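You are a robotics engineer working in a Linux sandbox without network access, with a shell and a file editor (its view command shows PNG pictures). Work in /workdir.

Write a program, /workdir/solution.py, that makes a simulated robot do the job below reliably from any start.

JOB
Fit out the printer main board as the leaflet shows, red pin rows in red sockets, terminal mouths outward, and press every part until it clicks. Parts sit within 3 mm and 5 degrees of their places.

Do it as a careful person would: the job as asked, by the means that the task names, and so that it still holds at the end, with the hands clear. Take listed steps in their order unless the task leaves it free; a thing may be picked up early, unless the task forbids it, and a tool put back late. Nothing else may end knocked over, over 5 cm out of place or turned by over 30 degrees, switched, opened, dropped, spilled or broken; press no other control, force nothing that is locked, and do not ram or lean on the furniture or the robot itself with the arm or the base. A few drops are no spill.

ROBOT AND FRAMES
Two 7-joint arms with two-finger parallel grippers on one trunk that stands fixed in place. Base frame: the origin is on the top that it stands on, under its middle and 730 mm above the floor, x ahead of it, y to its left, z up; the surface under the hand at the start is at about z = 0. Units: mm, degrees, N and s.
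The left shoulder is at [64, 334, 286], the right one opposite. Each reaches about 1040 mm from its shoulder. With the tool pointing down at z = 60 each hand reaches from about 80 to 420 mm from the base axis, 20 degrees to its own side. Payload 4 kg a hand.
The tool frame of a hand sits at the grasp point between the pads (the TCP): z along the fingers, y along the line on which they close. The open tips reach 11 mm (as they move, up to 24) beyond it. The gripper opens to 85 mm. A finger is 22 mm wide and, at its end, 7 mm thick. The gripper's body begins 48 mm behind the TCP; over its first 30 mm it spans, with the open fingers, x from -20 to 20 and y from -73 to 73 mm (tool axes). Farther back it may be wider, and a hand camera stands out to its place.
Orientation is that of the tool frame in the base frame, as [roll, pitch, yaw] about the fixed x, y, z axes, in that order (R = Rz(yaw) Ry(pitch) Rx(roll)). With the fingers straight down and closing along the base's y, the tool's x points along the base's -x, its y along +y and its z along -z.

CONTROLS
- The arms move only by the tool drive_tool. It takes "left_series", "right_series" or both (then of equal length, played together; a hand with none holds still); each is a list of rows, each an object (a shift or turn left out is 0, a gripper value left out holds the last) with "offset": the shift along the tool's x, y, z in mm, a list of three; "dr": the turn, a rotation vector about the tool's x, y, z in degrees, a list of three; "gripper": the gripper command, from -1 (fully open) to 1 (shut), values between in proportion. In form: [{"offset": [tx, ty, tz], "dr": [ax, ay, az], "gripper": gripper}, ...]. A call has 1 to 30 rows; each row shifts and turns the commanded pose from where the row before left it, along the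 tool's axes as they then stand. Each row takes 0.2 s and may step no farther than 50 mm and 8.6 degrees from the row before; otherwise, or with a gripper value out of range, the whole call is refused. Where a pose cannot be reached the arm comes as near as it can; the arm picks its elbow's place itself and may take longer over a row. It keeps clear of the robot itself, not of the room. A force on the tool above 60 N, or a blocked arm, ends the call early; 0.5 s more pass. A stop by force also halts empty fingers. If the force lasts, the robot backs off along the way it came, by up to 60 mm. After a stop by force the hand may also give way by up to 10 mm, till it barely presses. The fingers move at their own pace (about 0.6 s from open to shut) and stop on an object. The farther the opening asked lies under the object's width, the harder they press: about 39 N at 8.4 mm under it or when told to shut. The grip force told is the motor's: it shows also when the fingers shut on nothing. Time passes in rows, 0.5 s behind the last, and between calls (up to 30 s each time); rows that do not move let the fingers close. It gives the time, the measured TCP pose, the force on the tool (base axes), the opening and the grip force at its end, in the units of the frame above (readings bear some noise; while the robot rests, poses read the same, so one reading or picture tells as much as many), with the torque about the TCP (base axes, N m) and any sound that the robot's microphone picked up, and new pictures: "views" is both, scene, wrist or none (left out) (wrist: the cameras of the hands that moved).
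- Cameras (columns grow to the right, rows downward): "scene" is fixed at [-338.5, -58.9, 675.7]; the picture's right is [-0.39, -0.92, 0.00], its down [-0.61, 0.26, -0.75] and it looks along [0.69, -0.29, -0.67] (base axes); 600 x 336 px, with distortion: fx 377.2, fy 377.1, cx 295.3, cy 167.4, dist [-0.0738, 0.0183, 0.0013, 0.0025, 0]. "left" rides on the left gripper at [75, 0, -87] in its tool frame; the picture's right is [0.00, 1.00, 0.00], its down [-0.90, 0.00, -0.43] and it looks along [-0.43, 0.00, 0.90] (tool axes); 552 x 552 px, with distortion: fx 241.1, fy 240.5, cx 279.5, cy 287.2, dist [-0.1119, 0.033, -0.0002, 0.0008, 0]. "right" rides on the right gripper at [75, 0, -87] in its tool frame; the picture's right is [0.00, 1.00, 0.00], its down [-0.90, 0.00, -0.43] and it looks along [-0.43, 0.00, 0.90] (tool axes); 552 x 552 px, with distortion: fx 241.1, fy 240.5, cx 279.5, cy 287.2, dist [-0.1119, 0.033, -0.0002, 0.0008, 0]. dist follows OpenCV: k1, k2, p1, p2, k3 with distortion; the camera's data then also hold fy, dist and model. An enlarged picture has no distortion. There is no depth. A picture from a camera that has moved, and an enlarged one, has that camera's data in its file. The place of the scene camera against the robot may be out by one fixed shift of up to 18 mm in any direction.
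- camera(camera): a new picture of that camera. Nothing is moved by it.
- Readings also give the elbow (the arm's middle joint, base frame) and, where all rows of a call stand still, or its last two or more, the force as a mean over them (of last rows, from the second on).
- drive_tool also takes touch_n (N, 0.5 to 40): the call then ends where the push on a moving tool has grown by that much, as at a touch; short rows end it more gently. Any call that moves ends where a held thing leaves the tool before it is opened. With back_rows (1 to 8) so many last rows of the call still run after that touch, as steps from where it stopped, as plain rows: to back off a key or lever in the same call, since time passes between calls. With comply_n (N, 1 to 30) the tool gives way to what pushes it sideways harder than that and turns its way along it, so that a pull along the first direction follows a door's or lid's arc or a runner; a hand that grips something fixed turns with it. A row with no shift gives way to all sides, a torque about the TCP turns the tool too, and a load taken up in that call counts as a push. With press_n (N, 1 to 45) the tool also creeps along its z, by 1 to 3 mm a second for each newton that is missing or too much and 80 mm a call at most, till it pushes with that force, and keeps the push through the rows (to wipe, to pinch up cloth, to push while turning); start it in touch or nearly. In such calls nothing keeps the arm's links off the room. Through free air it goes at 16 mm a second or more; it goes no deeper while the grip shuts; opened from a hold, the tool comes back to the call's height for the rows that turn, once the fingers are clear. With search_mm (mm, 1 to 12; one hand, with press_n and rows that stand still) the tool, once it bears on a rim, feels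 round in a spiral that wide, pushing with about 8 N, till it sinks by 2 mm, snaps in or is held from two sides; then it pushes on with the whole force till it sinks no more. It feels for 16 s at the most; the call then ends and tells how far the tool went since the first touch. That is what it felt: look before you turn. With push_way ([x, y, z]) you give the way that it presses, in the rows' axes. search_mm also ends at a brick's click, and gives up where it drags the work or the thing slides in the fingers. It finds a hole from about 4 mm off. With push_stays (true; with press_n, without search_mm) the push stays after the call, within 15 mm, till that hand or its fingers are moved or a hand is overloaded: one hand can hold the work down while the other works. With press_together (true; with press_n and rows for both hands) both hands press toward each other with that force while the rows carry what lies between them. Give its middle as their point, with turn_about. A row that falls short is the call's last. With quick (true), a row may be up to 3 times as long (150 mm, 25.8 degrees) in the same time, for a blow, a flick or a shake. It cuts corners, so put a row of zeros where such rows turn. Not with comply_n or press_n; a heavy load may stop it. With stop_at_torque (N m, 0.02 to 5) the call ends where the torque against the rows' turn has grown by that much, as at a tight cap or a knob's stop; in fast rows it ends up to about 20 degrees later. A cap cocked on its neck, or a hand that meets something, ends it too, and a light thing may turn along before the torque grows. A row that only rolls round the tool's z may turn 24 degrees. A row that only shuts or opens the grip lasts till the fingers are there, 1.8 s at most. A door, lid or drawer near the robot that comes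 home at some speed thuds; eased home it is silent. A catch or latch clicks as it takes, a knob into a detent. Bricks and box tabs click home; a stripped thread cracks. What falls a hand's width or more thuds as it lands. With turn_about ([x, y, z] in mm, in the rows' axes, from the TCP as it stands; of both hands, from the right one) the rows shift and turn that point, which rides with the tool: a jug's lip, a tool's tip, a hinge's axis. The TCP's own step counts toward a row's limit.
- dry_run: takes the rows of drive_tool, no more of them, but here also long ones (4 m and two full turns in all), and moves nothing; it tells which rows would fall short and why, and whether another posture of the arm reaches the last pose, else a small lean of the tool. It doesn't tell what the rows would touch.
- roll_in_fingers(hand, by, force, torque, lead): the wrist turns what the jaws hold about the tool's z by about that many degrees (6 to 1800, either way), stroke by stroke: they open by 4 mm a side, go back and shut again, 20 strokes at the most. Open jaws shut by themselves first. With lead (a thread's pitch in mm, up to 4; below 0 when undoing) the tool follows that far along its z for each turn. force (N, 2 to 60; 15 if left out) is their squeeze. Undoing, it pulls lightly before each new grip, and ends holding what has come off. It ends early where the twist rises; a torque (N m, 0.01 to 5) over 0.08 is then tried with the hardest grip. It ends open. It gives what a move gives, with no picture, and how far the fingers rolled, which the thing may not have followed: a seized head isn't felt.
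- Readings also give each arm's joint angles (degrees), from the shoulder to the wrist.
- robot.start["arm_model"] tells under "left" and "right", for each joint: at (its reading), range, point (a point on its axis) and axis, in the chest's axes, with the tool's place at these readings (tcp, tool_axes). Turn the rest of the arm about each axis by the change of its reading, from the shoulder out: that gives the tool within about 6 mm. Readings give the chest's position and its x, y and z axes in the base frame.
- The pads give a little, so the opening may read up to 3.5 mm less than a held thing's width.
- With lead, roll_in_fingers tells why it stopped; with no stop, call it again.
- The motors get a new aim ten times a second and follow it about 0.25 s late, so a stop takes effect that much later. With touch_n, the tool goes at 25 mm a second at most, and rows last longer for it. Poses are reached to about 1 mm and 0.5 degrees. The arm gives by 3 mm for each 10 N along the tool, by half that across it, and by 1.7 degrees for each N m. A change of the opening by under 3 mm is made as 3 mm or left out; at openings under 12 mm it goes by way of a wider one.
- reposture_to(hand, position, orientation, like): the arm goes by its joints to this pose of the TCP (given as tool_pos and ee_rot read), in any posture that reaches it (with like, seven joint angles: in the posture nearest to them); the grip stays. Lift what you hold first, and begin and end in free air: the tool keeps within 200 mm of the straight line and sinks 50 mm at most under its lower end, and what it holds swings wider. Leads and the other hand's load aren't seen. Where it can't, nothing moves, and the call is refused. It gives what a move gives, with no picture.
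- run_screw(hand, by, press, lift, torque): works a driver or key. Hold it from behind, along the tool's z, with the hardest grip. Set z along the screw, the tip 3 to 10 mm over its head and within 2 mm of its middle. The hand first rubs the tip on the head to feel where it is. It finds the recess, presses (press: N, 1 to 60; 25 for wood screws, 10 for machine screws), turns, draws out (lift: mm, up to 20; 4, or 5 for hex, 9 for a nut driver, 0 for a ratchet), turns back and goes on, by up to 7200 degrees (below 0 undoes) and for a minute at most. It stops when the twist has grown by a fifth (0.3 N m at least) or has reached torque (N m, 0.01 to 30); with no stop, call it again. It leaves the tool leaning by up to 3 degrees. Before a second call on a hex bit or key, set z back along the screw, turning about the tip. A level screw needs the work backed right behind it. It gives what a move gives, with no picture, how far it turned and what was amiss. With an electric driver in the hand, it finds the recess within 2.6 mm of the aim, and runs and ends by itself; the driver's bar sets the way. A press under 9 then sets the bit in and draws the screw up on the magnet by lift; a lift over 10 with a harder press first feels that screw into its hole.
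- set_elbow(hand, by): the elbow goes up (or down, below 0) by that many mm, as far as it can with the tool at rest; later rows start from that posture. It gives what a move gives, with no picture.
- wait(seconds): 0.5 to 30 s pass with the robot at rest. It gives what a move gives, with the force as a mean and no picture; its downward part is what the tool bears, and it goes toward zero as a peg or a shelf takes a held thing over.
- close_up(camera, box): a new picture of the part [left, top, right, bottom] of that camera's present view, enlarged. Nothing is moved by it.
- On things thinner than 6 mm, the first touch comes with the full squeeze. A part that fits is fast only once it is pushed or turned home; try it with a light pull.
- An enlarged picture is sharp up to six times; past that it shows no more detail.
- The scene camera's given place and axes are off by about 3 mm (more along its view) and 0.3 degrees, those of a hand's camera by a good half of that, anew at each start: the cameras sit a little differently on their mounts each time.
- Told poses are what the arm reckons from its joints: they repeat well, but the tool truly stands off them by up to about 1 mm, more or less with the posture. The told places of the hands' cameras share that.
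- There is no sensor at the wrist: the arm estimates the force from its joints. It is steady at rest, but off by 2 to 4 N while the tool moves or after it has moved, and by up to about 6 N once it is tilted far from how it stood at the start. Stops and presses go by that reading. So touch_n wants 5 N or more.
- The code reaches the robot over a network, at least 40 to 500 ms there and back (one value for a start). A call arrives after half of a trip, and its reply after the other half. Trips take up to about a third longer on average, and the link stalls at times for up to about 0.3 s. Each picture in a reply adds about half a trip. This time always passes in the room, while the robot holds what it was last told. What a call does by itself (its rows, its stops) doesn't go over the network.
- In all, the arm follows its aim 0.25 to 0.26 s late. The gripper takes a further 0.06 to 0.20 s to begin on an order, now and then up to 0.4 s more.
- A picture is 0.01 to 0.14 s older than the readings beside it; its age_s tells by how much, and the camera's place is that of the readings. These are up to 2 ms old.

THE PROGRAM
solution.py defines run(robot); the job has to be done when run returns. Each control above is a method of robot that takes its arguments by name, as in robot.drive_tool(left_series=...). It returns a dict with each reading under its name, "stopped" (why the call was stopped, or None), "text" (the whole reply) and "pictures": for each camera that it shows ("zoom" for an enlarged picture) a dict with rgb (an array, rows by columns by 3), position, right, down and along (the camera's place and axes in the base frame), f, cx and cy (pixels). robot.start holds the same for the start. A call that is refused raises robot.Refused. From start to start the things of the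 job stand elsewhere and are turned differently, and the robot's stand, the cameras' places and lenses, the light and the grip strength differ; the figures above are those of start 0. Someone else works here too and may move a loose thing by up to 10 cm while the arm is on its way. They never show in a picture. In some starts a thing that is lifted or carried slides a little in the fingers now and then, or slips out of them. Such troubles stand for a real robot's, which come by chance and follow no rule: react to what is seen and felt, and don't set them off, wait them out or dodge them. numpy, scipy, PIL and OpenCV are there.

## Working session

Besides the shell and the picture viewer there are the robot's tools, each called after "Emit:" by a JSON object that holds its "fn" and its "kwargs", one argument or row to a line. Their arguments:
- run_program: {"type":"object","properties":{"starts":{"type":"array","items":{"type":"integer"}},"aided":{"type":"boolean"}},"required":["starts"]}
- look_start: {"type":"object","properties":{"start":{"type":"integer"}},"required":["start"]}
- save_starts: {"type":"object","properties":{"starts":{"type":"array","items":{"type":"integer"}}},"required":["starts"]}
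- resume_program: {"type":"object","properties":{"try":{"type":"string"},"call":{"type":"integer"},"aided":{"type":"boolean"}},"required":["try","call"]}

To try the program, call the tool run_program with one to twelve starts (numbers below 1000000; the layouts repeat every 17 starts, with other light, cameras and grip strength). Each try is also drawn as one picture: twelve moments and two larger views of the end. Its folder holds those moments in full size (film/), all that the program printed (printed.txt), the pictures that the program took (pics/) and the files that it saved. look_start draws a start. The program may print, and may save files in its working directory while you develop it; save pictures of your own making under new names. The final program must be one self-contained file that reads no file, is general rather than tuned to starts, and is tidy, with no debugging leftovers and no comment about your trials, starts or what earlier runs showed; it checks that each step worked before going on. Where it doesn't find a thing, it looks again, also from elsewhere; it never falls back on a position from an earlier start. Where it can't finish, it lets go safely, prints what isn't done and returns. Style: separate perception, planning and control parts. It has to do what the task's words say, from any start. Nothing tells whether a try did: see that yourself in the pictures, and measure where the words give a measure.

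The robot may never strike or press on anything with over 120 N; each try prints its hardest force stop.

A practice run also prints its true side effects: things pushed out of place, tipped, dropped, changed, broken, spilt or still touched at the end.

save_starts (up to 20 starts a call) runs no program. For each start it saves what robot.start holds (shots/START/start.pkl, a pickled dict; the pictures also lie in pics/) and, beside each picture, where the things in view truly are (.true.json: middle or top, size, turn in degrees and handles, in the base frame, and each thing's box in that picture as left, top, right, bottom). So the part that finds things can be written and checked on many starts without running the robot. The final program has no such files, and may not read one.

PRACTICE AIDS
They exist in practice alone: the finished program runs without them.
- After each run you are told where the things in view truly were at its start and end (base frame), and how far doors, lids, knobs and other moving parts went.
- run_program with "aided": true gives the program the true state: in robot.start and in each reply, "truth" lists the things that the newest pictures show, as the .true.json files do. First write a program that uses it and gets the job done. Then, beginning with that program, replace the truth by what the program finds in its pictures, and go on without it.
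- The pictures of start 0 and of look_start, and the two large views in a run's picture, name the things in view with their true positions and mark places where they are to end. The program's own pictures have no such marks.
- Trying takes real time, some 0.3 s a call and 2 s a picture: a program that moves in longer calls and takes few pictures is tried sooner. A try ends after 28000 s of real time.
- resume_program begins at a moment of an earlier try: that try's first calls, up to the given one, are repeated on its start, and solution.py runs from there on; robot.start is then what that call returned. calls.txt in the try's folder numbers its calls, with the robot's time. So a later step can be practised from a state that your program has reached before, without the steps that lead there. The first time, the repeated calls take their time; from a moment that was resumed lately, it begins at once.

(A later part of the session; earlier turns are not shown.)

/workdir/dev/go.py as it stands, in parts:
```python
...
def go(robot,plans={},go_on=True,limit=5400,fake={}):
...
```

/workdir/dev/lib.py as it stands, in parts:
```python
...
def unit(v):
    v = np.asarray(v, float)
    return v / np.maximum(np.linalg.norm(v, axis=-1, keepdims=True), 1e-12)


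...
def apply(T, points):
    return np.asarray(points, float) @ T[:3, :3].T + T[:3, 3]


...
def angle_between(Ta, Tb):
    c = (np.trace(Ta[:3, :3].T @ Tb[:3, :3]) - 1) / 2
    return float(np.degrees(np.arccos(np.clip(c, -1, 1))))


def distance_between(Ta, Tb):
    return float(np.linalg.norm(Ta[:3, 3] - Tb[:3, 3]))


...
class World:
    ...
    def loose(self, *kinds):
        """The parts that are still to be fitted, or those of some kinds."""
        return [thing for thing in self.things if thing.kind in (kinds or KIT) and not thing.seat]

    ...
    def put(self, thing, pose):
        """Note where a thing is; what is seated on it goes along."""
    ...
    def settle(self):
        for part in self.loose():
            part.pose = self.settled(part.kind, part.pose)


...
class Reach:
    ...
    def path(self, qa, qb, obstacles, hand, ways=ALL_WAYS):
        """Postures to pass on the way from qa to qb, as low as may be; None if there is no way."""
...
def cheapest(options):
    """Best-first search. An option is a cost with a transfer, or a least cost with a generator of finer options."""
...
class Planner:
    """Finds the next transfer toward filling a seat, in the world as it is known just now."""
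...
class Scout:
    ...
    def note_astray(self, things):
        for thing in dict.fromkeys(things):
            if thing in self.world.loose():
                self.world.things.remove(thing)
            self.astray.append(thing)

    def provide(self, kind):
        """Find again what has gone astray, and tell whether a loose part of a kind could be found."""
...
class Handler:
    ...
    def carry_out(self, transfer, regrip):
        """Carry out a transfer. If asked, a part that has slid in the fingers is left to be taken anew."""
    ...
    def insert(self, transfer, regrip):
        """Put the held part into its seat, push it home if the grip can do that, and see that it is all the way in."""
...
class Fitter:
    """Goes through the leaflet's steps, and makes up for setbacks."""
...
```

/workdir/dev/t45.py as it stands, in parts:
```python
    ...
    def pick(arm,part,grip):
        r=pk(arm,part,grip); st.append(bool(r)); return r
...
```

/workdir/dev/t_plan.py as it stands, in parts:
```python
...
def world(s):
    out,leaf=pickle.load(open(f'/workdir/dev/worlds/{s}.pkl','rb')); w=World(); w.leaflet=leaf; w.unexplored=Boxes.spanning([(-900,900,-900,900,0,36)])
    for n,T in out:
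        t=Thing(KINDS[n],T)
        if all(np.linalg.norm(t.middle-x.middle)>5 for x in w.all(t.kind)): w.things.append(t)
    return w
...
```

```bash
cd /workdir; cat src/80_handler.py src/90_job.py
```

```text
# ======================================================================
# Control: handling one part
# ======================================================================

PUSH_IN_GRIP, PUSH_WITH_TIPS = 48.0, 52.0
TIGHT_GAP = 1.3         # by which each pad backs off from a part in a tight seat
NUDGES = ((0, 0), (0, 0), (-0.9, 0), (0.9, 0), (0, -0.9), (0, 0.9))     # along the pads and across, for one try after another
# how far things are commonly off: in mm along three axes, and by how many degrees they are tipped and turned
ON_BENCH, IN_SEAT = (2, 2, 0.6, 1, 4), (0.3, 0.3, 5, 2, 1)
IN_FINGERS, PUSHED_IN_FINGERS = (0.6, 1.2, 0.5, 1, 1), (3, 0.7, 0.5, 1, 4)


class Handler:
    """Carries out transfers, and checks each of their steps."""

    def __init__(self, crew, scout):
        self.crew, self.scout, self.world, self.link = crew, scout, crew.world, crew.link

    def carry_out(self, transfer, regrip):
        """Carry out a transfer. If asked, a part that has slid in the fingers is left to be taken anew."""
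        arm, passed = transfer.arm, [transfer.pick.posture]
        self.come_to(transfer)
        if isinstance(transfer, (Sweep, Drag)):
            return self.slide_along(transfer)
        try:
            self.take(transfer)
            for q in transfer.way:
                arm.swing(q)
                passed.append(q)
            if transfer.seat:
                self.insert(transfer, regrip)
            else:
                self.set_down(transfer)
        except Setback as setback:
            arm.withdraw()
            if arm.held:
                self.put_back(transfer, passed)
            raise Setback(str(setback), *setback.astray, transfer.part)

    def sight(self, thing, T, view, axes, sway, steps=None):
        others = self.world.solids(thing, self.world.the(WORK_BOARD))
        others = others[others.distances(apply(T, thing.kind.shape.middle))[0] < thing.kind.shape.radius + 60]
        seen = track(thing.kind, T, view, axes, sway, others, steps)
        if seen.as_expected and votes_for_way_round(thing.kind, seen.pose, [view], others) < 0:
            raise Setback(f"the {thing.kind.name} faces the other way", thing)
        return seen

    def confirm(self, thing, view):
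        """Refresh the pose of a thing that lies still."""
        seen = self.sight(thing, thing.pose, view, np.eye(3), ON_BENCH)
        if not seen.as_expected or seen.support < 0.35 and thing in self.world.loose():
            raise Setback(f"the {thing.kind.name} is not where it was", thing)
        self.world.put(thing, seen.pose)

    def look_at(self, arm, thing):
        """Refresh a thing's pose by a picture from where an arm stands, or from elsewhere if it is hidden from there."""
        place, radius = thing.middle, thing.kind.shape.radius + 14
        hidden = is_hidden(thing, arm.pose, arm.opening, self.world.obstacles(thing))
        self.confirm(thing, self.crew.look(place, radius, 150, slant=15) if hidden else self.crew.picture(arm, place, radius))

    def measure_hold(self, arm, view, pushed=False):
        """Refresh the pose in which the fingers hold their part; tells whether it shows as it was taken.

        Down at a seat, after a push, the part is in deep shadow: there only a clear sight of it counts.
        """
        if not arm.has_hold:
            raise Setback(f"the {arm.held.kind.name} is no longer in the fingers")
        sway = PUSHED_IN_FINGERS if pushed else IN_FINGERS
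        seen = self.sight(arm.held, view.tool @ arm.grasp, view, view.tool[:3, [2, 0, 1]], sway)
        if not (seen.credible if pushed else seen.as_expected):
            return False
        arm.hold, arm.held.pose = inverse(view.tool) @ seen.pose, seen.pose
        step = step_between(arm.grasp, arm.hold, arm.held.kind.shape.middle)
        slid = np.linalg.norm(step[:3]) > 1.8 or angle_between(arm.grasp, arm.hold) > 5
        if slid:
            arm.grasp = arm.hold
        return not slid

    def has_room(self, transfer, tool):
        """Whether hand and arm fit in at the put, with the tool at another pose than planned."""
        arm = transfer.arm
        q, obstacles = arm.reach.follow(arm.posture, tool), self.crew.obstacles(arm, transfer.part)
        return (q is not None and arm.reach.slack(q[None], obstacles)[0] > -TRAVEL_MARGIN
                and transfer.grip.hand(False).at(tool).clearances(obstacles).min() > -1.2)

    def come_to(self, transfer):
        """Bring the hand above the part, opened just enough, and see that the part is still there."""
        arm, opening = transfer.arm, transfer.grip.opening
        if arm.opening > opening + 3:
            arm.set_opening(opening)
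        self.crew.travel(arm, transfer.pick.posture)
        if abs(arm.opening - opening) > 1:
            arm.set_opening(opening)
        self.look_at(arm, transfer.part)
        if np.abs(arm.posture - transfer.pick.posture).max() > np.radians(8):
            self.crew.travel(arm, transfer.pick.posture)

    def take(self, transfer):
        arm, part, grip = transfer.arm, transfer.part, transfer.grip
        tool = part.pose @ grip.tool
        arm.approach(transfer.pick, tool)
        if distance_between(arm.pose, tool) > 3:
            raise Setback(f"something is in the way to the {part.kind.name}", self.world.the(BOARD))
        arm.set_opening(0)
        if not arm.has_hold or arm.opening > grip.width + 2.5 or grip.square and arm.opening < grip.width - 4.5:
            arm.set_opening(grip.opening)
            raise Setback(f"the fingers did not close on the {part.kind.name}")
        arm.held, arm.grasp = part, grip.squeezed(inverse(arm.pose) @ part.pose, part.kind.shape.middle)
        arm.hold = arm.grasp
        self.draw_out(arm)
        if not arm.withdraw():
            raise Setback(f"the {part.kind.name} did not come up with the fingers")

    def draw_out(self, arm):
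        """Draw a part that was taken at the leaflet's foot away from there, as its pins may be caught under the sheet."""
        if arm.held.solid.clearances(self.world.leaflet).min() < 0:
            away = -self.world.leaflet.rotation[-1, :, 1]
            poses = (moved(arm.aim, length * away + 0.7 * Z) for length in (10, 7, 4))
            free = next((T for T in poses if arm.body().at(T).clearances(self.world.solids(arm.held)).min() > 1), None)
            if free is not None:
                arm.slide(free, 2, touch_n=GUARD)

    def let_go(self, arm):
        """Open the fingers, wide of all of the part if there is room for that, and take them up."""
        part, arm.held = arm.held, None
        part.pose = arm.pose @ arm.hold
        narrow = arm.opening + 2 * SIDE_GAP + 1
        wide = max(2 * np.abs(part.kind.solid.at(arm.hold).corners()[:, 1]).max() + 2 * SIDE_GAP, narrow)
        roomy = wide < narrow + 10 and finger_boxes(narrow, wide).at(arm.pose).clearances(self.world.obstacles(part)).min() > 0.5
        arm.set_opening(wide if roomy else narrow)
        arm.withdraw()

    def slip_out(self, arm, width, aside):
        """Let go of a part in a tight seat: the fingers barely open, and move aside from the neighbour before they rise."""
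        arm.held.pose, arm.held = arm.pose @ arm.hold, None
        arm.set_opening(width + 2 * TIGHT_GAP)
        arm.slide(moved(arm.aim, TIGHT_GAP / 2 * aside))
        arm.withdraw()
        arm.set_opening(width + 3 * SIDE_GAP)

    def lower(self, arm, stop, tool):
        """Bring the held part down toward a tool pose until it bears on something, and leave it there."""
        if arm.approach(stop, tool, 6):
            arm.slide(moved(arm.aim, -14 * Z), 1, touch_n=TOUCH)
        self.let_go(arm)

    def put_back(self, transfer, passed):
        """After a setback, take the part back the way it came, unless the fingers have lost it."""
        arm = transfer.arm
        arm.set_opening(0)
        if arm.has_hold:
            with contextlib.suppress(Setback):
                for q in reversed(passed):
                    if np.abs(q - arm.posture).max() > np.radians(3):
                        arm.swing(q)
                self.lower(arm, transfer.pick, transfer.pick.tool)
        if arm.held:
            self.leave(arm)

    def leave(self, arm):
        """Leave whatever the fingers hold on what lies below them."""
        arm.set_opening(0)
        if arm.has_hold:
            depth = arm.body().at(arm.aim).corners()[:, 2].min()
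            arm.stop = Stop(moved(arm.aim, -depth * Z), Z, depth, arm.posture, 0)
            arm.slide(moved(arm.aim, -(depth + 8) * Z), 3, touch_n=TOUCH)
        self.let_go(arm)

    def set_down(self, transfer):
        arm, part, tool = transfer.arm, transfer.part, transfer.put.tool
        if transfer.grip.square:
            part.pose = arm.pose @ arm.hold
            if not self.measure_hold(arm, self.crew.picture(arm, part.middle, part.kind.shape.radius + 12)):
                corrected = transfer.goal @ inverse(arm.hold)
                tool = corrected if self.has_room(transfer, corrected) else tool
        self.lower(arm, transfer.put, tool)
        part.pose = self.world.fallen(part.kind, part.pose)
        self.look_at(arm, part)

    def sweep(self, transfer, tool):
        """Push a part along from the side, and take the fingers off it again; tells whether they got down beside it."""
        arm, end = transfer.arm, transfer.put.tool
        if not arm.approach(transfer.pick, moved(tool, (end - tool)[2, 3] * Z)):
            return False
        way, arm.stop = unit((end - arm.aim)[:3, 3]), transfer.put
        arm.slide(moved(end, SWEEP_GAP * way), 2.5, touch_n=GUARD)
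        arm.slide(moved(arm.aim, -SWEEP_GAP * way))
        return True

    def drag(self, transfer, tool):
        """Draw a part along under the finger tips; tells whether they got down onto it."""
        arm, end = transfer.arm, transfer.put.tool
        if not (arm.approach(transfer.pick, tool, 6) and arm.slide(moved(tool, -6 * Z), 1, touch_n=TOUCH)):
            return False
        arm.stop = transfer.put
        arm.slide(moved(end, (arm.aim - end)[2, 3] * Z), 2.5, press_n=TOUCH + 1, push_way=(-end[2, :3]).tolist())
        return True

    def slide_along(self, transfer):
        """Sweep or drag a part, and see that it has come along."""
        arm, part, before = transfer.arm, transfer.part, transfer.part.pose
        if (self.sweep if isinstance(transfer, Sweep) else self.drag)(transfer, part.pose @ transfer.grip.tool):
            part.pose = transfer.goal
        arm.withdraw()
        self.look_at(arm, part)
        if distance_between(before, part.pose) < 2 and angle_between(before, part.pose) < 8:
            raise Setback(f"the {part.kind.name} did not come along with the finger tips")

    def picture_at_seat(self, arm, place, part, carrier):
        return self.crew.picture(arm, place, max(part.kind.shape.radius + 20, min(carrier.kind.shape.radius, 55)))

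    def picture_of_both(self, transfer, place):
        """One picture of the held part and of a place on its carrier."""
        arm, part, carrier = transfer.arm, transfer.part, transfer.carrier
        part.pose = arm.pose @ arm.hold
        return self.picture_at_seat(arm, (part.middle + apply(carrier.pose, place[:3, 3])) / 2, part, carrier)

    def line_up(self, transfer, place, regrip):
        """The tool pose that has the held part at a place on its carrier."""
        view = self.picture_of_both(transfer, place)
        self.confirm(transfer.carrier, view)
        if not self.measure_hold(transfer.arm, view) and regrip:
            raise Setback(f"the {transfer.part.kind.name} does not show in the fingers as it was taken")
        tool = transfer.carrier.pose @ place @ inverse(transfer.arm.hold)
        if not self.has_room(transfer, tool):
            raise Setback(f"there is no room to put the {transfer.part.kind.name} in as it is held")
        return tool

    def height(self, transfer, place):
        """How far the held part is above a place on its carrier, as the arm reckons."""
        return (inverse(transfer.carrier.pose @ place) @ transfer.arm.pose @ transfer.arm.hold)[2, 3]

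    def back_off(self, transfer, place):
        """Take the held part up from its seat's mouth. If it is caught there and lifts its carrier, put both down and let go."""
        arm, low = transfer.arm, transfer.arm.aim
        arm.withdraw()
        try:
            self.confirm(transfer.carrier, self.picture_of_both(transfer, place))
        except Setback:
            self.lower(arm, transfer.put, low)
            raise

    def check_entry(self, transfer, place):
        """A part that has given way to a push without a snap may as well have missed its seat, or slid in the fingers."""
        part, view = transfer.part, self.picture_of_both(transfer, place)
        with contextlib.suppress(Setback):
            self.confirm(transfer.carrier, view)
        self.measure_hold(transfer.arm, view, pushed=True)
        aside, height = misplacement(part.kind, inverse(transfer.carrier.pose @ place) @ part.pose)
        if aside > 2.5 or height > transfer.seat.depth - 1:
            self.back_off(transfer, place)
            raise Setback(f"the {part.kind.name} has missed its seat")

    def enter(self, transfer, place, regrip):
        """Bring the held part down until it has gone some way into its seat."""
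        arm, seat, way, snaps = transfer.arm, transfer.seat, transfer.put.way, self.link.snaps
        across = transfer.grip.hold[1, :3]
        for tries, nudge in enumerate(NUDGES):
            tool = self.line_up(transfer, place @ shift(*np.dot(nudge, (np.cross(Z, across), across))), regrip)
            if arm.approach(transfer.put, tool, seat.depth + 12):
                arm.slide(moved(tool, -7 * way), 1, touch_n=TOUCH)
            touched = self.height(transfer, place)
            if touched < 0.62 * seat.depth:
                return
            if touched < seat.depth + 2.5:
                arm.push(-way, min(seat.entry + 3 * tries, PUSH_IN_GRIP), 3)
            if self.link.snaps > snaps:
                return
            if self.height(transfer, place) < min(touched, seat.depth) - 1.5:
                return self.check_entry(transfer, place)
            self.back_off(transfer, place)
        raise Setback(f"the {seat.kind.name} does not go into its seat")

    def insert(self, transfer, regrip):
        """Put the held part into its seat, push it home if the grip can do that, and see that it is all the way in."""
        arm, carrier = transfer.arm, transfer.carrier
        place, snaps = inverse(carrier.pose) @ transfer.goal, self.link.snaps
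        self.enter(transfer, place, regrip)
        for _ in range(2):
            if self.link.snaps == snaps:
                arm.push(-transfer.put.way, PUSH_IN_GRIP, max(self.height(transfer, place), 0) + 3)
            if self.link.snaps == snaps:
                self.check_entry(transfer, place)
        if transfer.seat.tight:
            self.slip_out(arm, transfer.grip.width, carrier.pose[:3, 0])
        else:
            self.let_go(arm)
        self.drive_home(transfer.seat, transfer.part, place, snaps, arm)

    def drive_home(self, seat, part, place, snaps, arm=None):
        """See that a part which stands in its seat has snapped home, or else press it with the finger tips.

        An arm that has just let go of it can see it from where it is.
        """
        carrier, points = self.world.the(seat.carrier), part.kind.press_points * 2
        arm = arm or self.press(seat, part, points[0], seat.depth)
        for point in (*points, None):
            height = self.inspect(arm, part, carrier, place)
            if abs(height) < (3 if self.link.snaps > snaps else 1 if point is None else 0):
                return self.world.note_home(seat, part, place)
            if point is None or not -3 < height < seat.depth - 1:
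                raise Setback(f"the {part.kind.name} is not home in its seat", part)
            arm = self.press(seat, part, point, height)

    def inspect(self, arm, part, carrier, place):
        """How far above home a part is that stands free in its seat."""
        view = self.picture_at_seat(arm, apply(carrier.pose @ place, part.kind.shape.middle), part, carrier)
        try:
            self.confirm(carrier, view)
        except Setback:
            self.scout.find_board()
            view = self.crew.look(apply(carrier.pose @ place, part.kind.shape.middle), part.kind.shape.radius + 40, 170, slant=15)
            self.confirm(carrier, view)
        home = carrier.pose @ place
        seen = self.sight(part, home, view, home[:3, :3], IN_SEAT, [height * Z for height in (0, 2.5, 5)])
        if not seen.as_expected:
            raise Setback(f"the {part.kind.name} did not stay in its seat", part)
        part.pose = seen.pose
        return misplacement(part.kind, inverse(home) @ part.pose)[1]

    def press(self, seat, part, point, height):
        """Press a part home with the tips of the shut fingers; gives the arm that did."""
        found = Planner(self.crew, seat).press_stop(part, point)
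        if not found:
            raise Setback(f"there is no room to press the {part.kind.name}")
        arm, stop = found
        arm.set_opening(0)
        self.crew.travel(arm, stop.posture)
        if arm.approach(stop, stop.tool, 6):
            arm.slide(moved(stop.tool, -8 * stop.way), 1, touch_n=TOUCH)
            arm.push(-stop.way, PUSH_WITH_TIPS, max(height, 0) + 5)
        arm.withdraw()
        arm.set_opening(40)
        return arm


# ======================================================================
# Control: the job
# ======================================================================

MOST_TRANSFERS, MOST_SETBACKS = 40, 20       # for one seat
LEEWAYS = 0.0, 1.5, 3.0


class Fitter:
    """Goes through the leaflet's steps, and makes up for setbacks."""

    def __init__(self, robot):
        self.world = World()
        self.crew = Crew(robot, self.world)
        self.scout = Scout(self.crew)
        self.handler = Handler(self.crew, self.scout)

    def is_filled(self, seat):
        return any(thing.seat is seat for thing in self.world.things)

    def plan(self, seat, failures):
        """The next transfer toward filling a seat, with the widest margins that allow one; narrower ones if sliding keeps failing."""
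        self.world.settle()
        vain_slides = sum(isinstance(failure, (Sweep, Drag)) for failure in failures)
        for leeway in LEEWAYS[min(vain_slides // 4, len(LEEWAYS) - 1):]:
            self.world.leeway = leeway
            transfer = Planner(self.crew, seat, failures).next_transfer()
            if transfer:
                return transfer
        raise Setback(f"there is no way to take the {seat.kind.name}", *self.world.loose(seat.kind))

    def fill(self, seat):
        """Bring a part into a seat, by as many transfers as that takes."""
        failures, setbacks, presses, snaps = [], 0, 0, self.crew.link.snaps
        for _ in range(MOST_TRANSFERS):
            transfer = None
            try:
                if not (self.scout.provide(seat.kind) or self.scout.provide(seat.kind)):
                    print(f"No {seat.kind.name} shows.")
                    return
                home, begun = (self.world.standing_in(seat, highest) for highest in (2.5, seat.depth - 1))
                if home and self.crew.link.snaps > snaps:
                    self.world.note_home(seat, *home)
                elif begun and presses < 2:
                    presses += 1
                    self.handler.drive_home(seat, *begun, snaps)
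                else:
                    transfer = self.plan(seat, failures)
                    self.handler.carry_out(transfer, regrip=setbacks < 3)
            except Setback as setback:
                print(f"Setback: {setback}.")
                self.scout.note_astray(setback.astray)
                failures, setbacks = failures + [transfer] * bool(transfer), setbacks + 1
            if self.is_filled(seat) or setbacks == MOST_SETBACKS:
                return

    def survey(self):
        for arm in self.crew.arms.values():
            self.crew.rise(arm)
        for aside in ((0, 0), (-20, 20), (-30, -10)):
            try:
                self.scout.begin(aside)
                return True
            except Setback as setback:
                print(f"Setback: {setback}.")
        return False

    def fit_out(self):
        """Fill the seats in the leaflet's order, as far as that can be done."""
        for seat in STEPS if self.survey() else ():
            self.fill(seat)
            if not self.is_filled(seat):
                return

    def finish(self):
        """Let go of anything that is still held, take the hands away and say what isn't done."""
        for arm in self.crew.arms.values():
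            with contextlib.suppress(Setback):
                if arm.held:
                    self.handler.leave(arm)
                self.crew.park(arm)
        left_out = [seat.kind.name for seat in STEPS if not self.is_filled(seat)]
        print(f"Not fitted: {', '.join(left_out)}." if left_out else "All parts are fitted.")


def run(robot):
    fitter = Fitter(robot)
    try:
        fitter.fit_out()
    except Exception as error:
        print(f"Stopped early: {error!r}.")
    fitter.finish()
```

```bash
cd /workdir/dev; cat /tmp/a.txt; cat > sw2.py <<'E'
import sys; sys.path.insert(0,'/workdir/dev')
from go import *
import go as G
def sweeps(robot):
    s0=Planner.strokes
    want=[0]
    def strokes(self,sort,part,tools,track,least):
        lean=lambda T:np.degrees(np.arccos(-T[2,2]))
        return s0(self,sort,part,[(c,T) for c,T in tools if abs(lean(T)-want[0])<3],track,least)
    Planner.strokes=strokes
    def fill(f,seat):
        fails=[]
        for k,(how,w) in enumerate([('swept',24),('swept',48),('swept',36),('dragged',46)][:4 if 'fuse' in seat.kind.name else 2]):
            want[0]=w; msg=''
            try:
                f.scout.provide(seat.kind); f.world.settle(); P=Planner(f.crew,seat,fails); part=f.world.loose(seat.kind)[0]
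                t=cheapest([(0,getattr(P,how)(part,0))])
                if not t: print(seat.kind.name,how,w,'none'); continue
                fails.append(t); before=part.pose; way=unit((t.put.tool-t.pick.tool)[:3,3])
                msg='%s %s %d len %.0f way in part %s tool %s'%(seat.kind.name[:6],how,w,distance_between(t.put.tool,t.pick.tool),(way@before[:3,:3]).round(1),(way@t.pick.tool[:3,:3]).round(1))
                f.handler.carry_out(t,True)
                print(msg,'-> off %.1f mm %.0f deg'%(np.linalg.norm(part.middle-apply(t.goal,part.kind.shape.middle)),angle_between(part.pose,t.goal)))
            except Setback as e: print(msg,'SETBACK',e); f.scout.note_astray(e.astray)
    Fitter.fill=fill
    go(robot,{3:[7,0],4:[6,8],1:[7,5]})
E
cat > ../solution.py <<'E'
import sys; sys.path.insert(0,'/workdir/dev')
import sw2
def run(robot): sw2.sweeps(robot)
E
```

```text
S 14.0 3 transfers 24 cost 301 swings 145 fails 0 top mean 114 max 136 time 35 worst travel 1.5
S 14.0 4 transfers 24 cost 350 swings 163 fails 0 top mean 117 max 156 time 52 worst travel 2.3
```

Emit:
{"fn": "run_program", "kwargs": {
  "starts": [3,4,1],
  "aided": true
}}

```text
start 3: the program ran to its end; ended at 179 s after 66 calls; force stops 0; side effects: none; picture: runs/042_start3/film.png
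truly, at the start (base frame, mm): printer main board middle [263.0, -249.0, 39.0], turned -45.0 degrees; stepper driver middle [105.0, -8.0, 11.0], turned -99.0 degrees; stepper driver middle [226.0, -107.0, 19.0], turned 160.0 degrees; stepper driver middle [201.0, -36.0, 12.0], turned 55.0 degrees; stepper driver middle [127.0, -89.0, 19.0], turned 147.0 degrees; stepper driver middle [173.0, 8.0, 9.0], turned 20.0 degrees; radio module middle [162.0, -148.0, 19.0], turned -83.0 degrees; board fuse middle [320.0, -186.0, 14.0], turned -50.0 degrees; board fuse middle [232.0, -326.0, 14.0], turned -131.0 degrees; terminal block middle [326.0, -411.0, 19.0], turned 127.0 degrees; terminal block middle [157.0, -374.0, 7.0], turned 90.0 degrees; fan bridge middle [81.0, -180.0, 26.0], turned -45.0 degrees; driver fan middle [232.0, -447.0, 7.0], turned -70.0 degrees; main board leaflet middle [467.0, -137.0, 133.0], turned -42.0 degrees; small work board middle [247.0, -247.0, 11.0], turned -45.0 degrees
truly, at the end (base frame, mm): printer main board middle [263.0, -249.0, 39.0], turned -45.0 degrees; stepper driver middle [226.0, -107.0, 19.0], turned 160.0 degrees; radio module middle [162.0, -148.0, 19.0], turned -83.0 degrees; board fuse middle [321.0, -186.0, 14.0], turned -50.0 degrees; board fuse middle [295.0, -364.0, 14.0], turned -119.0 degrees; terminal block middle [326.0, -411.0, 19.0], turned 127.0 degrees; terminal block middle [157.0, -374.0, 7.0], turned 90.0 degrees; fan bridge middle [81.0, -180.0, 26.0], turned -45.0 degrees; driver fan middle [232.0, -447.0, 7.0], turned -70.0 degrees
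/workdir/dev/sw2.py:8: RuntimeWarning: invalid value encountered in arccos
  lean=lambda T:np.degrees(np.arccos(-T[2,2]))
yellow swept 24 len 25 way in part [ 0.4  0.1 -0.9] tool [-0.4  0.9  0.2] -> off 11.1 mm 23 deg
yellow swept 48 len 44 way in part [ 0.3  0.1 -1. ] tool [-0.6 -0.3 -0.7] -> off 5.3 mm 11 deg
yellow swept 36 len 12 way in part [-0.1  0.1 -1. ] tool [-0.1 -1.  -0.1] -> off 2.4 mm 7 deg
yellow dragged 46 len 12 way in part [-1.  0. -0.] tool [-0.2 -1.   0.2] SETBACK the yellow fuse did not come along with the finger tips
stepper driver swept 24 none
stepper driver swept 48 none
Not fitted: stepper driver, stepper driver, stepper driver, stepper driver, stepper driver, radio module, red fuse, yellow fuse, green terminal, orange terminal, fan bridge, fan.
layout 3 calls 66 t 179 cpu 23 real 326

start 4: the program ran to its end; ended at 213 s after 92 calls; force stops 0; side effects: none; picture: runs/042_start4/film.png
truly, at the start (base frame, mm): printer main board middle [256.0, -239.0, 39.0], turned -46.0 degrees; stepper driver middle [110.0, -28.0, 19.0], turned -165.0 degrees; stepper driver middle [167.0, -50.0, 19.0], turned 5.0 degrees; stepper driver middle [159.0, 48.0, 7.0], turned 102.0 degrees; stepper driver middle [15.0, -179.0, 11.0], turned 80.0 degrees; stepper driver middle [-17.0, -148.0, 12.0], turned -137.0 degrees; radio module middle [106.0, -96.0, 19.0], turned -117.0 degrees; board fuse middle [406.0, -305.0, 14.0], turned -63.0 degrees; board fuse middle [339.0, -319.0, 14.0], turned 60.0 degrees; terminal block middle [250.0, -350.0, 19.0], turned -146.0 degrees; terminal block middle [371.0, -248.0, 19.0], turned -117.0 degrees; fan bridge middle [76.0, -168.0, 26.0], turned -46.0 degrees; driver fan middle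 [260.0, -435.0, 15.0], turned -32.0 degrees; main board leaflet middle [437.0, -77.0, 133.0], turned -43.0 degrees
truly, at the end (base frame, mm): printer main board middle [256.0, -239.0, 39.0], turned -46.0 degrees; stepper driver middle [110.0, -28.0, 19.0], turned -165.0 degrees; stepper driver middle [167.0, -50.0, 19.0], turned 5.0 degrees; stepper driver middle [159.0, 48.0, 7.0], turned 102.0 degrees; stepper driver middle [15.0, -179.0, 11.0], turned 80.0 degrees; stepper driver middle [-17.0, -148.0, 11.0], turned -137.0 degrees; radio module middle [106.0, -96.0, 19.0], turned -117.0 degrees; board fuse middle [432.0, -283.0, 14.0], turned -59.0 degrees; board fuse middle [339.0, -318.0, 14.0], turned 60.0 degrees; terminal block middle [272.0, -363.0, 19.0], turned -145.0 degrees; terminal block middle [371.0, -248.0, 19.0], turned -117.0 degrees; fan bridge middle [76.0, -168.0, 26.0], turned -46.0 degrees; driver fan middle [260.0, -435.0, 15.0], turned -32.0 degrees; main board leaflet middle [437.0, -77.0, 133.0], turned -43.0 degrees
red fu swept 24 len 24 way in part [-0.3  0.1 -1. ] tool [-0.3 -0.9 -0.4] -> off 10.1 mm 2 deg
/workdir/dev/sw2.py:8: RuntimeWarning: invalid value encountered in arccos
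  lean=lambda T:np.degrees(np.arccos(-T[2,2]))
red fu swept 48 len 12 way in part [-0.4  0.1 -0.9] tool [-0.3 -0.9  0.3] -> off 5.5 mm 6 deg
red fu swept 36 len 12 way in part [-0.4  0.1 -0.9] tool [0.3 0.9 0.2] -> off 6.2 mm 5 deg
red fu dragged 46 len 12 way in part [ 0.8  0.  -0.6] tool [-0.2  0.9 -0.2] SETBACK the red fuse did not come along with the finger tips
green  swept 24 len 25 way in part [-0.1 -0.  -1. ] tool [ 0.9 -0.1  0.4] -> off 2.5 mm 1 deg
green  swept 48 len 12 way in part [-1. -0.  0.] tool [-0.7  0.  -0.7] -> off 0.8 mm 2 deg
Not fitted: stepper driver, stepper driver, stepper driver, stepper driver, stepper driver, radio module, red fuse, yellow fuse, green terminal, orange terminal, fan bridge, fan.
layout 4 calls 92 t 212 cpu 28 real 378

start 1: the program ran to its end; ended at 213 s after 88 calls; force stops 0; side effects: none; picture: runs/042_start1/film.png
truly, at the start (base frame, mm): printer main board middle [263.0, -249.0, 39.0], turned -45.0 degrees; stepper driver middle [160.0, -295.0, 19.0], turned -112.0 degrees; stepper driver middle [90.0, -81.0, 19.0], turned 109.0 degrees; stepper driver middle [183.0, -9.0, 11.0], turned 34.0 degrees; stepper driver middle [288.0, -144.0, 19.0], turned 103.0 degrees; stepper driver middle [234.0, -95.0, 19.0], turned -78.0 degrees; radio module middle [216.0, -134.0, 19.0], turned -135.0 degrees; board fuse middle [445.0, -253.0, 2.0], turned -31.0 degrees; board fuse middle [393.0, -329.0, 14.0], turned -134.0 degrees; terminal block middle [209.0, -350.0, 19.0], turned -18.0 degrees; terminal block middle [352.0, -223.0, 19.0], turned -87.0 degrees; fan bridge middle [81.0, -180.0, 26.0], turned -45.0 degrees; driver fan middle [277.0, -406.0, 19.0], turned -94.0 degrees;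 main board leaflet middle [420.0, -48.0, 133.0], turned -50.0 degrees; small work board middle [248.0, -247.0, 11.0], turned -45.0 degrees
truly, at the end (base frame, mm): printer main board middle [289.0, -287.0, 39.0], turned -45.0 degrees; stepper driver middle [160.0, -295.0, 19.0], turned -112.0 degrees; stepper driver middle [183.0, -9.0, 11.0], turned 34.0 degrees; stepper driver middle [288.0, -144.0, 19.0], turned 103.0 degrees; stepper driver middle [234.0, -95.0, 19.0], turned -78.0 degrees; radio module middle [214.0, -148.0, 19.0], turned -133.0 degrees; board fuse middle [445.0, -253.0, 2.0], turned -31.0 degrees; board fuse middle [391.0, -340.0, 14.0], turned -123.0 degrees; terminal block middle [209.0, -350.0, 19.0], turned -18.0 degrees; terminal block middle [352.0, -223.0, 19.0], turned -87.0 degrees; fan bridge middle [81.0, -180.0, 26.0], turned -45.0 degrees; driver fan middle [277.0, -406.0, 19.0], turned -94.0 degrees; main board leaflet middle [420.0, -48.0, 133.0], turned -50.0 degrees
/workdir/dev/sw2.py:8: RuntimeWarning: invalid value encountered in arccos
  lean=lambda T:np.degrees(np.arccos(-T[2,2]))
yellow swept 24 len 12 way in part [ 1.   0.  -0.1] tool [0.1 1.  0.1] -> off 2.2 mm 6 deg
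yellow swept 48 len 12 way in part [-0.9  0.  -0.4] tool [ 0.3 -0.9 -0.3] -> off 3.7 mm 4 deg
yellow swept 36 len 12 way in part [ 1.   0.  -0.3] tool [-0.2 -1.   0.2] -> off 1.6 mm 1 deg
yellow dragged 46 len 12 way in part [ 0.7  0.  -0.7] tool [ 0.1  1.  -0.1] SETBACK the yellow fuse is not where it was
radio  swept 24 len 12 way in part [0.4 0.9 0. ] tool [-0.4  0.9  0.2] -> off 5.3 mm 1 deg
radio  swept 48 len 12 way in part [1. 0. 0.] tool [-0.  1. -0.] -> off 1.9 mm 3 deg
Not fitted: stepper driver, stepper driver, stepper driver, stepper driver, stepper driver, radio module, red fuse, yellow fuse, green terminal, orange terminal, fan bridge, fan.
layout 1 calls 88 t 213 cpu 28 real 397
```

```bash
cd /workdir; cp dev/solution_038.py solution.py
```

```text
(no output)
```

```bash
cd /workdir/runs/042_start1; ls; head -c 9000 log.txt 2>/dev/null | cut -c1-220 | head -70
```

```text
calls.txt
film
film.png
keep.pkl
pics
printed.txt
solution.py
texts.txt
trace.txt
```

```bash
cd /workdir; cat dev/log.py; ls runs | grep 'start1$'
```

```text
"""dev logging helpers"""
import sys; sys.path.insert(0,'/workdir/dev')
import lib
from lib import *
import pickle,time
np.set_printoptions(precision=1,suppress=True,linewidth=170)
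NAMES={'stepper driver':'stepper driver','radio module':'radio module','red fuse':'board fuse','yellow fuse':'board fuse','green terminal':'terminal block','orange terminal':'terminal block','fan bridge':'fan bridge','fan':'driver fan','main board':'printer main board','work board':'small work board'}
class Tap:
    def __init__(s,link):
        s.link=link; s.truth=link.robot.start.get('truth') or []; s.n=0; call=link.call
        def call2(c,**k):
            r=call(c,**k); s.n+=1
            if r.get('truth'): s.truth=r['truth']
            return r
        link.call=call2
    def err(s,kind,T):
        m=apply(T,kind.shape.middle); c=[t for t in s.truth if t['name']==NAMES[kind.name]]
        if not c: return 'no truth'
        t=min(c,key=lambda t:np.linalg.norm(m-t['centre']))
        return 'err %s tilt %.0f/%d'%(m-t['centre'],np.degrees(np.arccos(np.clip(T[2,2],-1,1))),t['tilt'])
def bench(p): return apply(inverse(BENCH),p).round()
class Trace:
    """writes every call to trace.txt"""
    def __init__(s,crew,name='trace.txt'):
        s.f=open(name,'w'); link=crew.link; call=link.call; s.n=0; s.crew=crew; s.t0=time.time(); s.texts=open('texts.txt','w')
        s.limit=1e9
        def call2(c,**k):
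            if time.time()-s.t0>s.limit: s.limit=1e9; raise TimeoutError('real time limit')
            try: r=call(c,**k)
            except link.robot.Refused as e:
                s.say('REFUSED',c,k.get('hand'),np.round(k.get('like',[])),str(e)[:150]); raise
            s.n+=1
            h=k.get('hand') or k.get('camera') or ('left' if 'left_series' in k else 'right')
            if h=='scene': h='left'
            rows=k.get(h+'_series'); what=''
            if rows: what='%d rows %s g%s'%(len(rows),np.round(np.sum([x.get('offset',[0,0,0]) for x in rows],axis=0),2),[round(x['gripper'],2) for x in rows if 'gripper' in x])
            opts={a:b for a,b in k.items() if a not in('left_series','right_series','hand','position','orientation','like','camera')}
            R=link.readings
            s.f.write('%d t%.1f r%.0f %s %s %s %s -> p%s F%s gap %.1f %s\n'%(s.n,R['t'],time.time()-s.t0,c[:9],h[0],what,opts or '',np.array(R[h+'_tool_pos']),np.array(R[h+'_contact_force']),R[h+'_finger_gap'],'' if c=='close_up' else r.get('stopped') or ''))
            extra={a:b for a,b in r.items() if not a.startswith(('left','right','chest')) and a not in('t','text','pictures','stopped','truth')}
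            if extra: s.f.write('    %s\n'%extra)
            s.texts.write('--- %d\n%s\n'%(s.n,r['text'])); s.f.flush(); s.texts.flush()
            return r
        link.call=call2
    def say(s,*a): s.f.write('  # '+' '.join(str(x) for x in a)+'\n'); s.f.flush()
def pose6(T): return '%s %s'%(np.round(T[:3,3],2).tolist(),np.round(Rotation.from_matrix(T[:3,:3]).as_rotvec(degrees=True),1).tolist())
def restore(robot,s):
    from st import state
    from t_plan import world
    w=world(s); c=Crew(robot,w)
    if s==9: errs={h:e[0] for h,e in state(9)[0]['arms'].items()}
    else:
        cal={**pickle.load(open('/workdir/dev/cal_0.pkl','rb')),**pickle.load(open('/workdir/dev/cal_8.pkl','rb'))}; errs={h:cal[s,h][0] for h in HANDS}
    for h,a in c.arms.items(): a.mount_error=errs[h]
    return w,c
002_start1
011_start1
020_start1
021_start1
022_start1
024_start1
028_start1
042_start1
```

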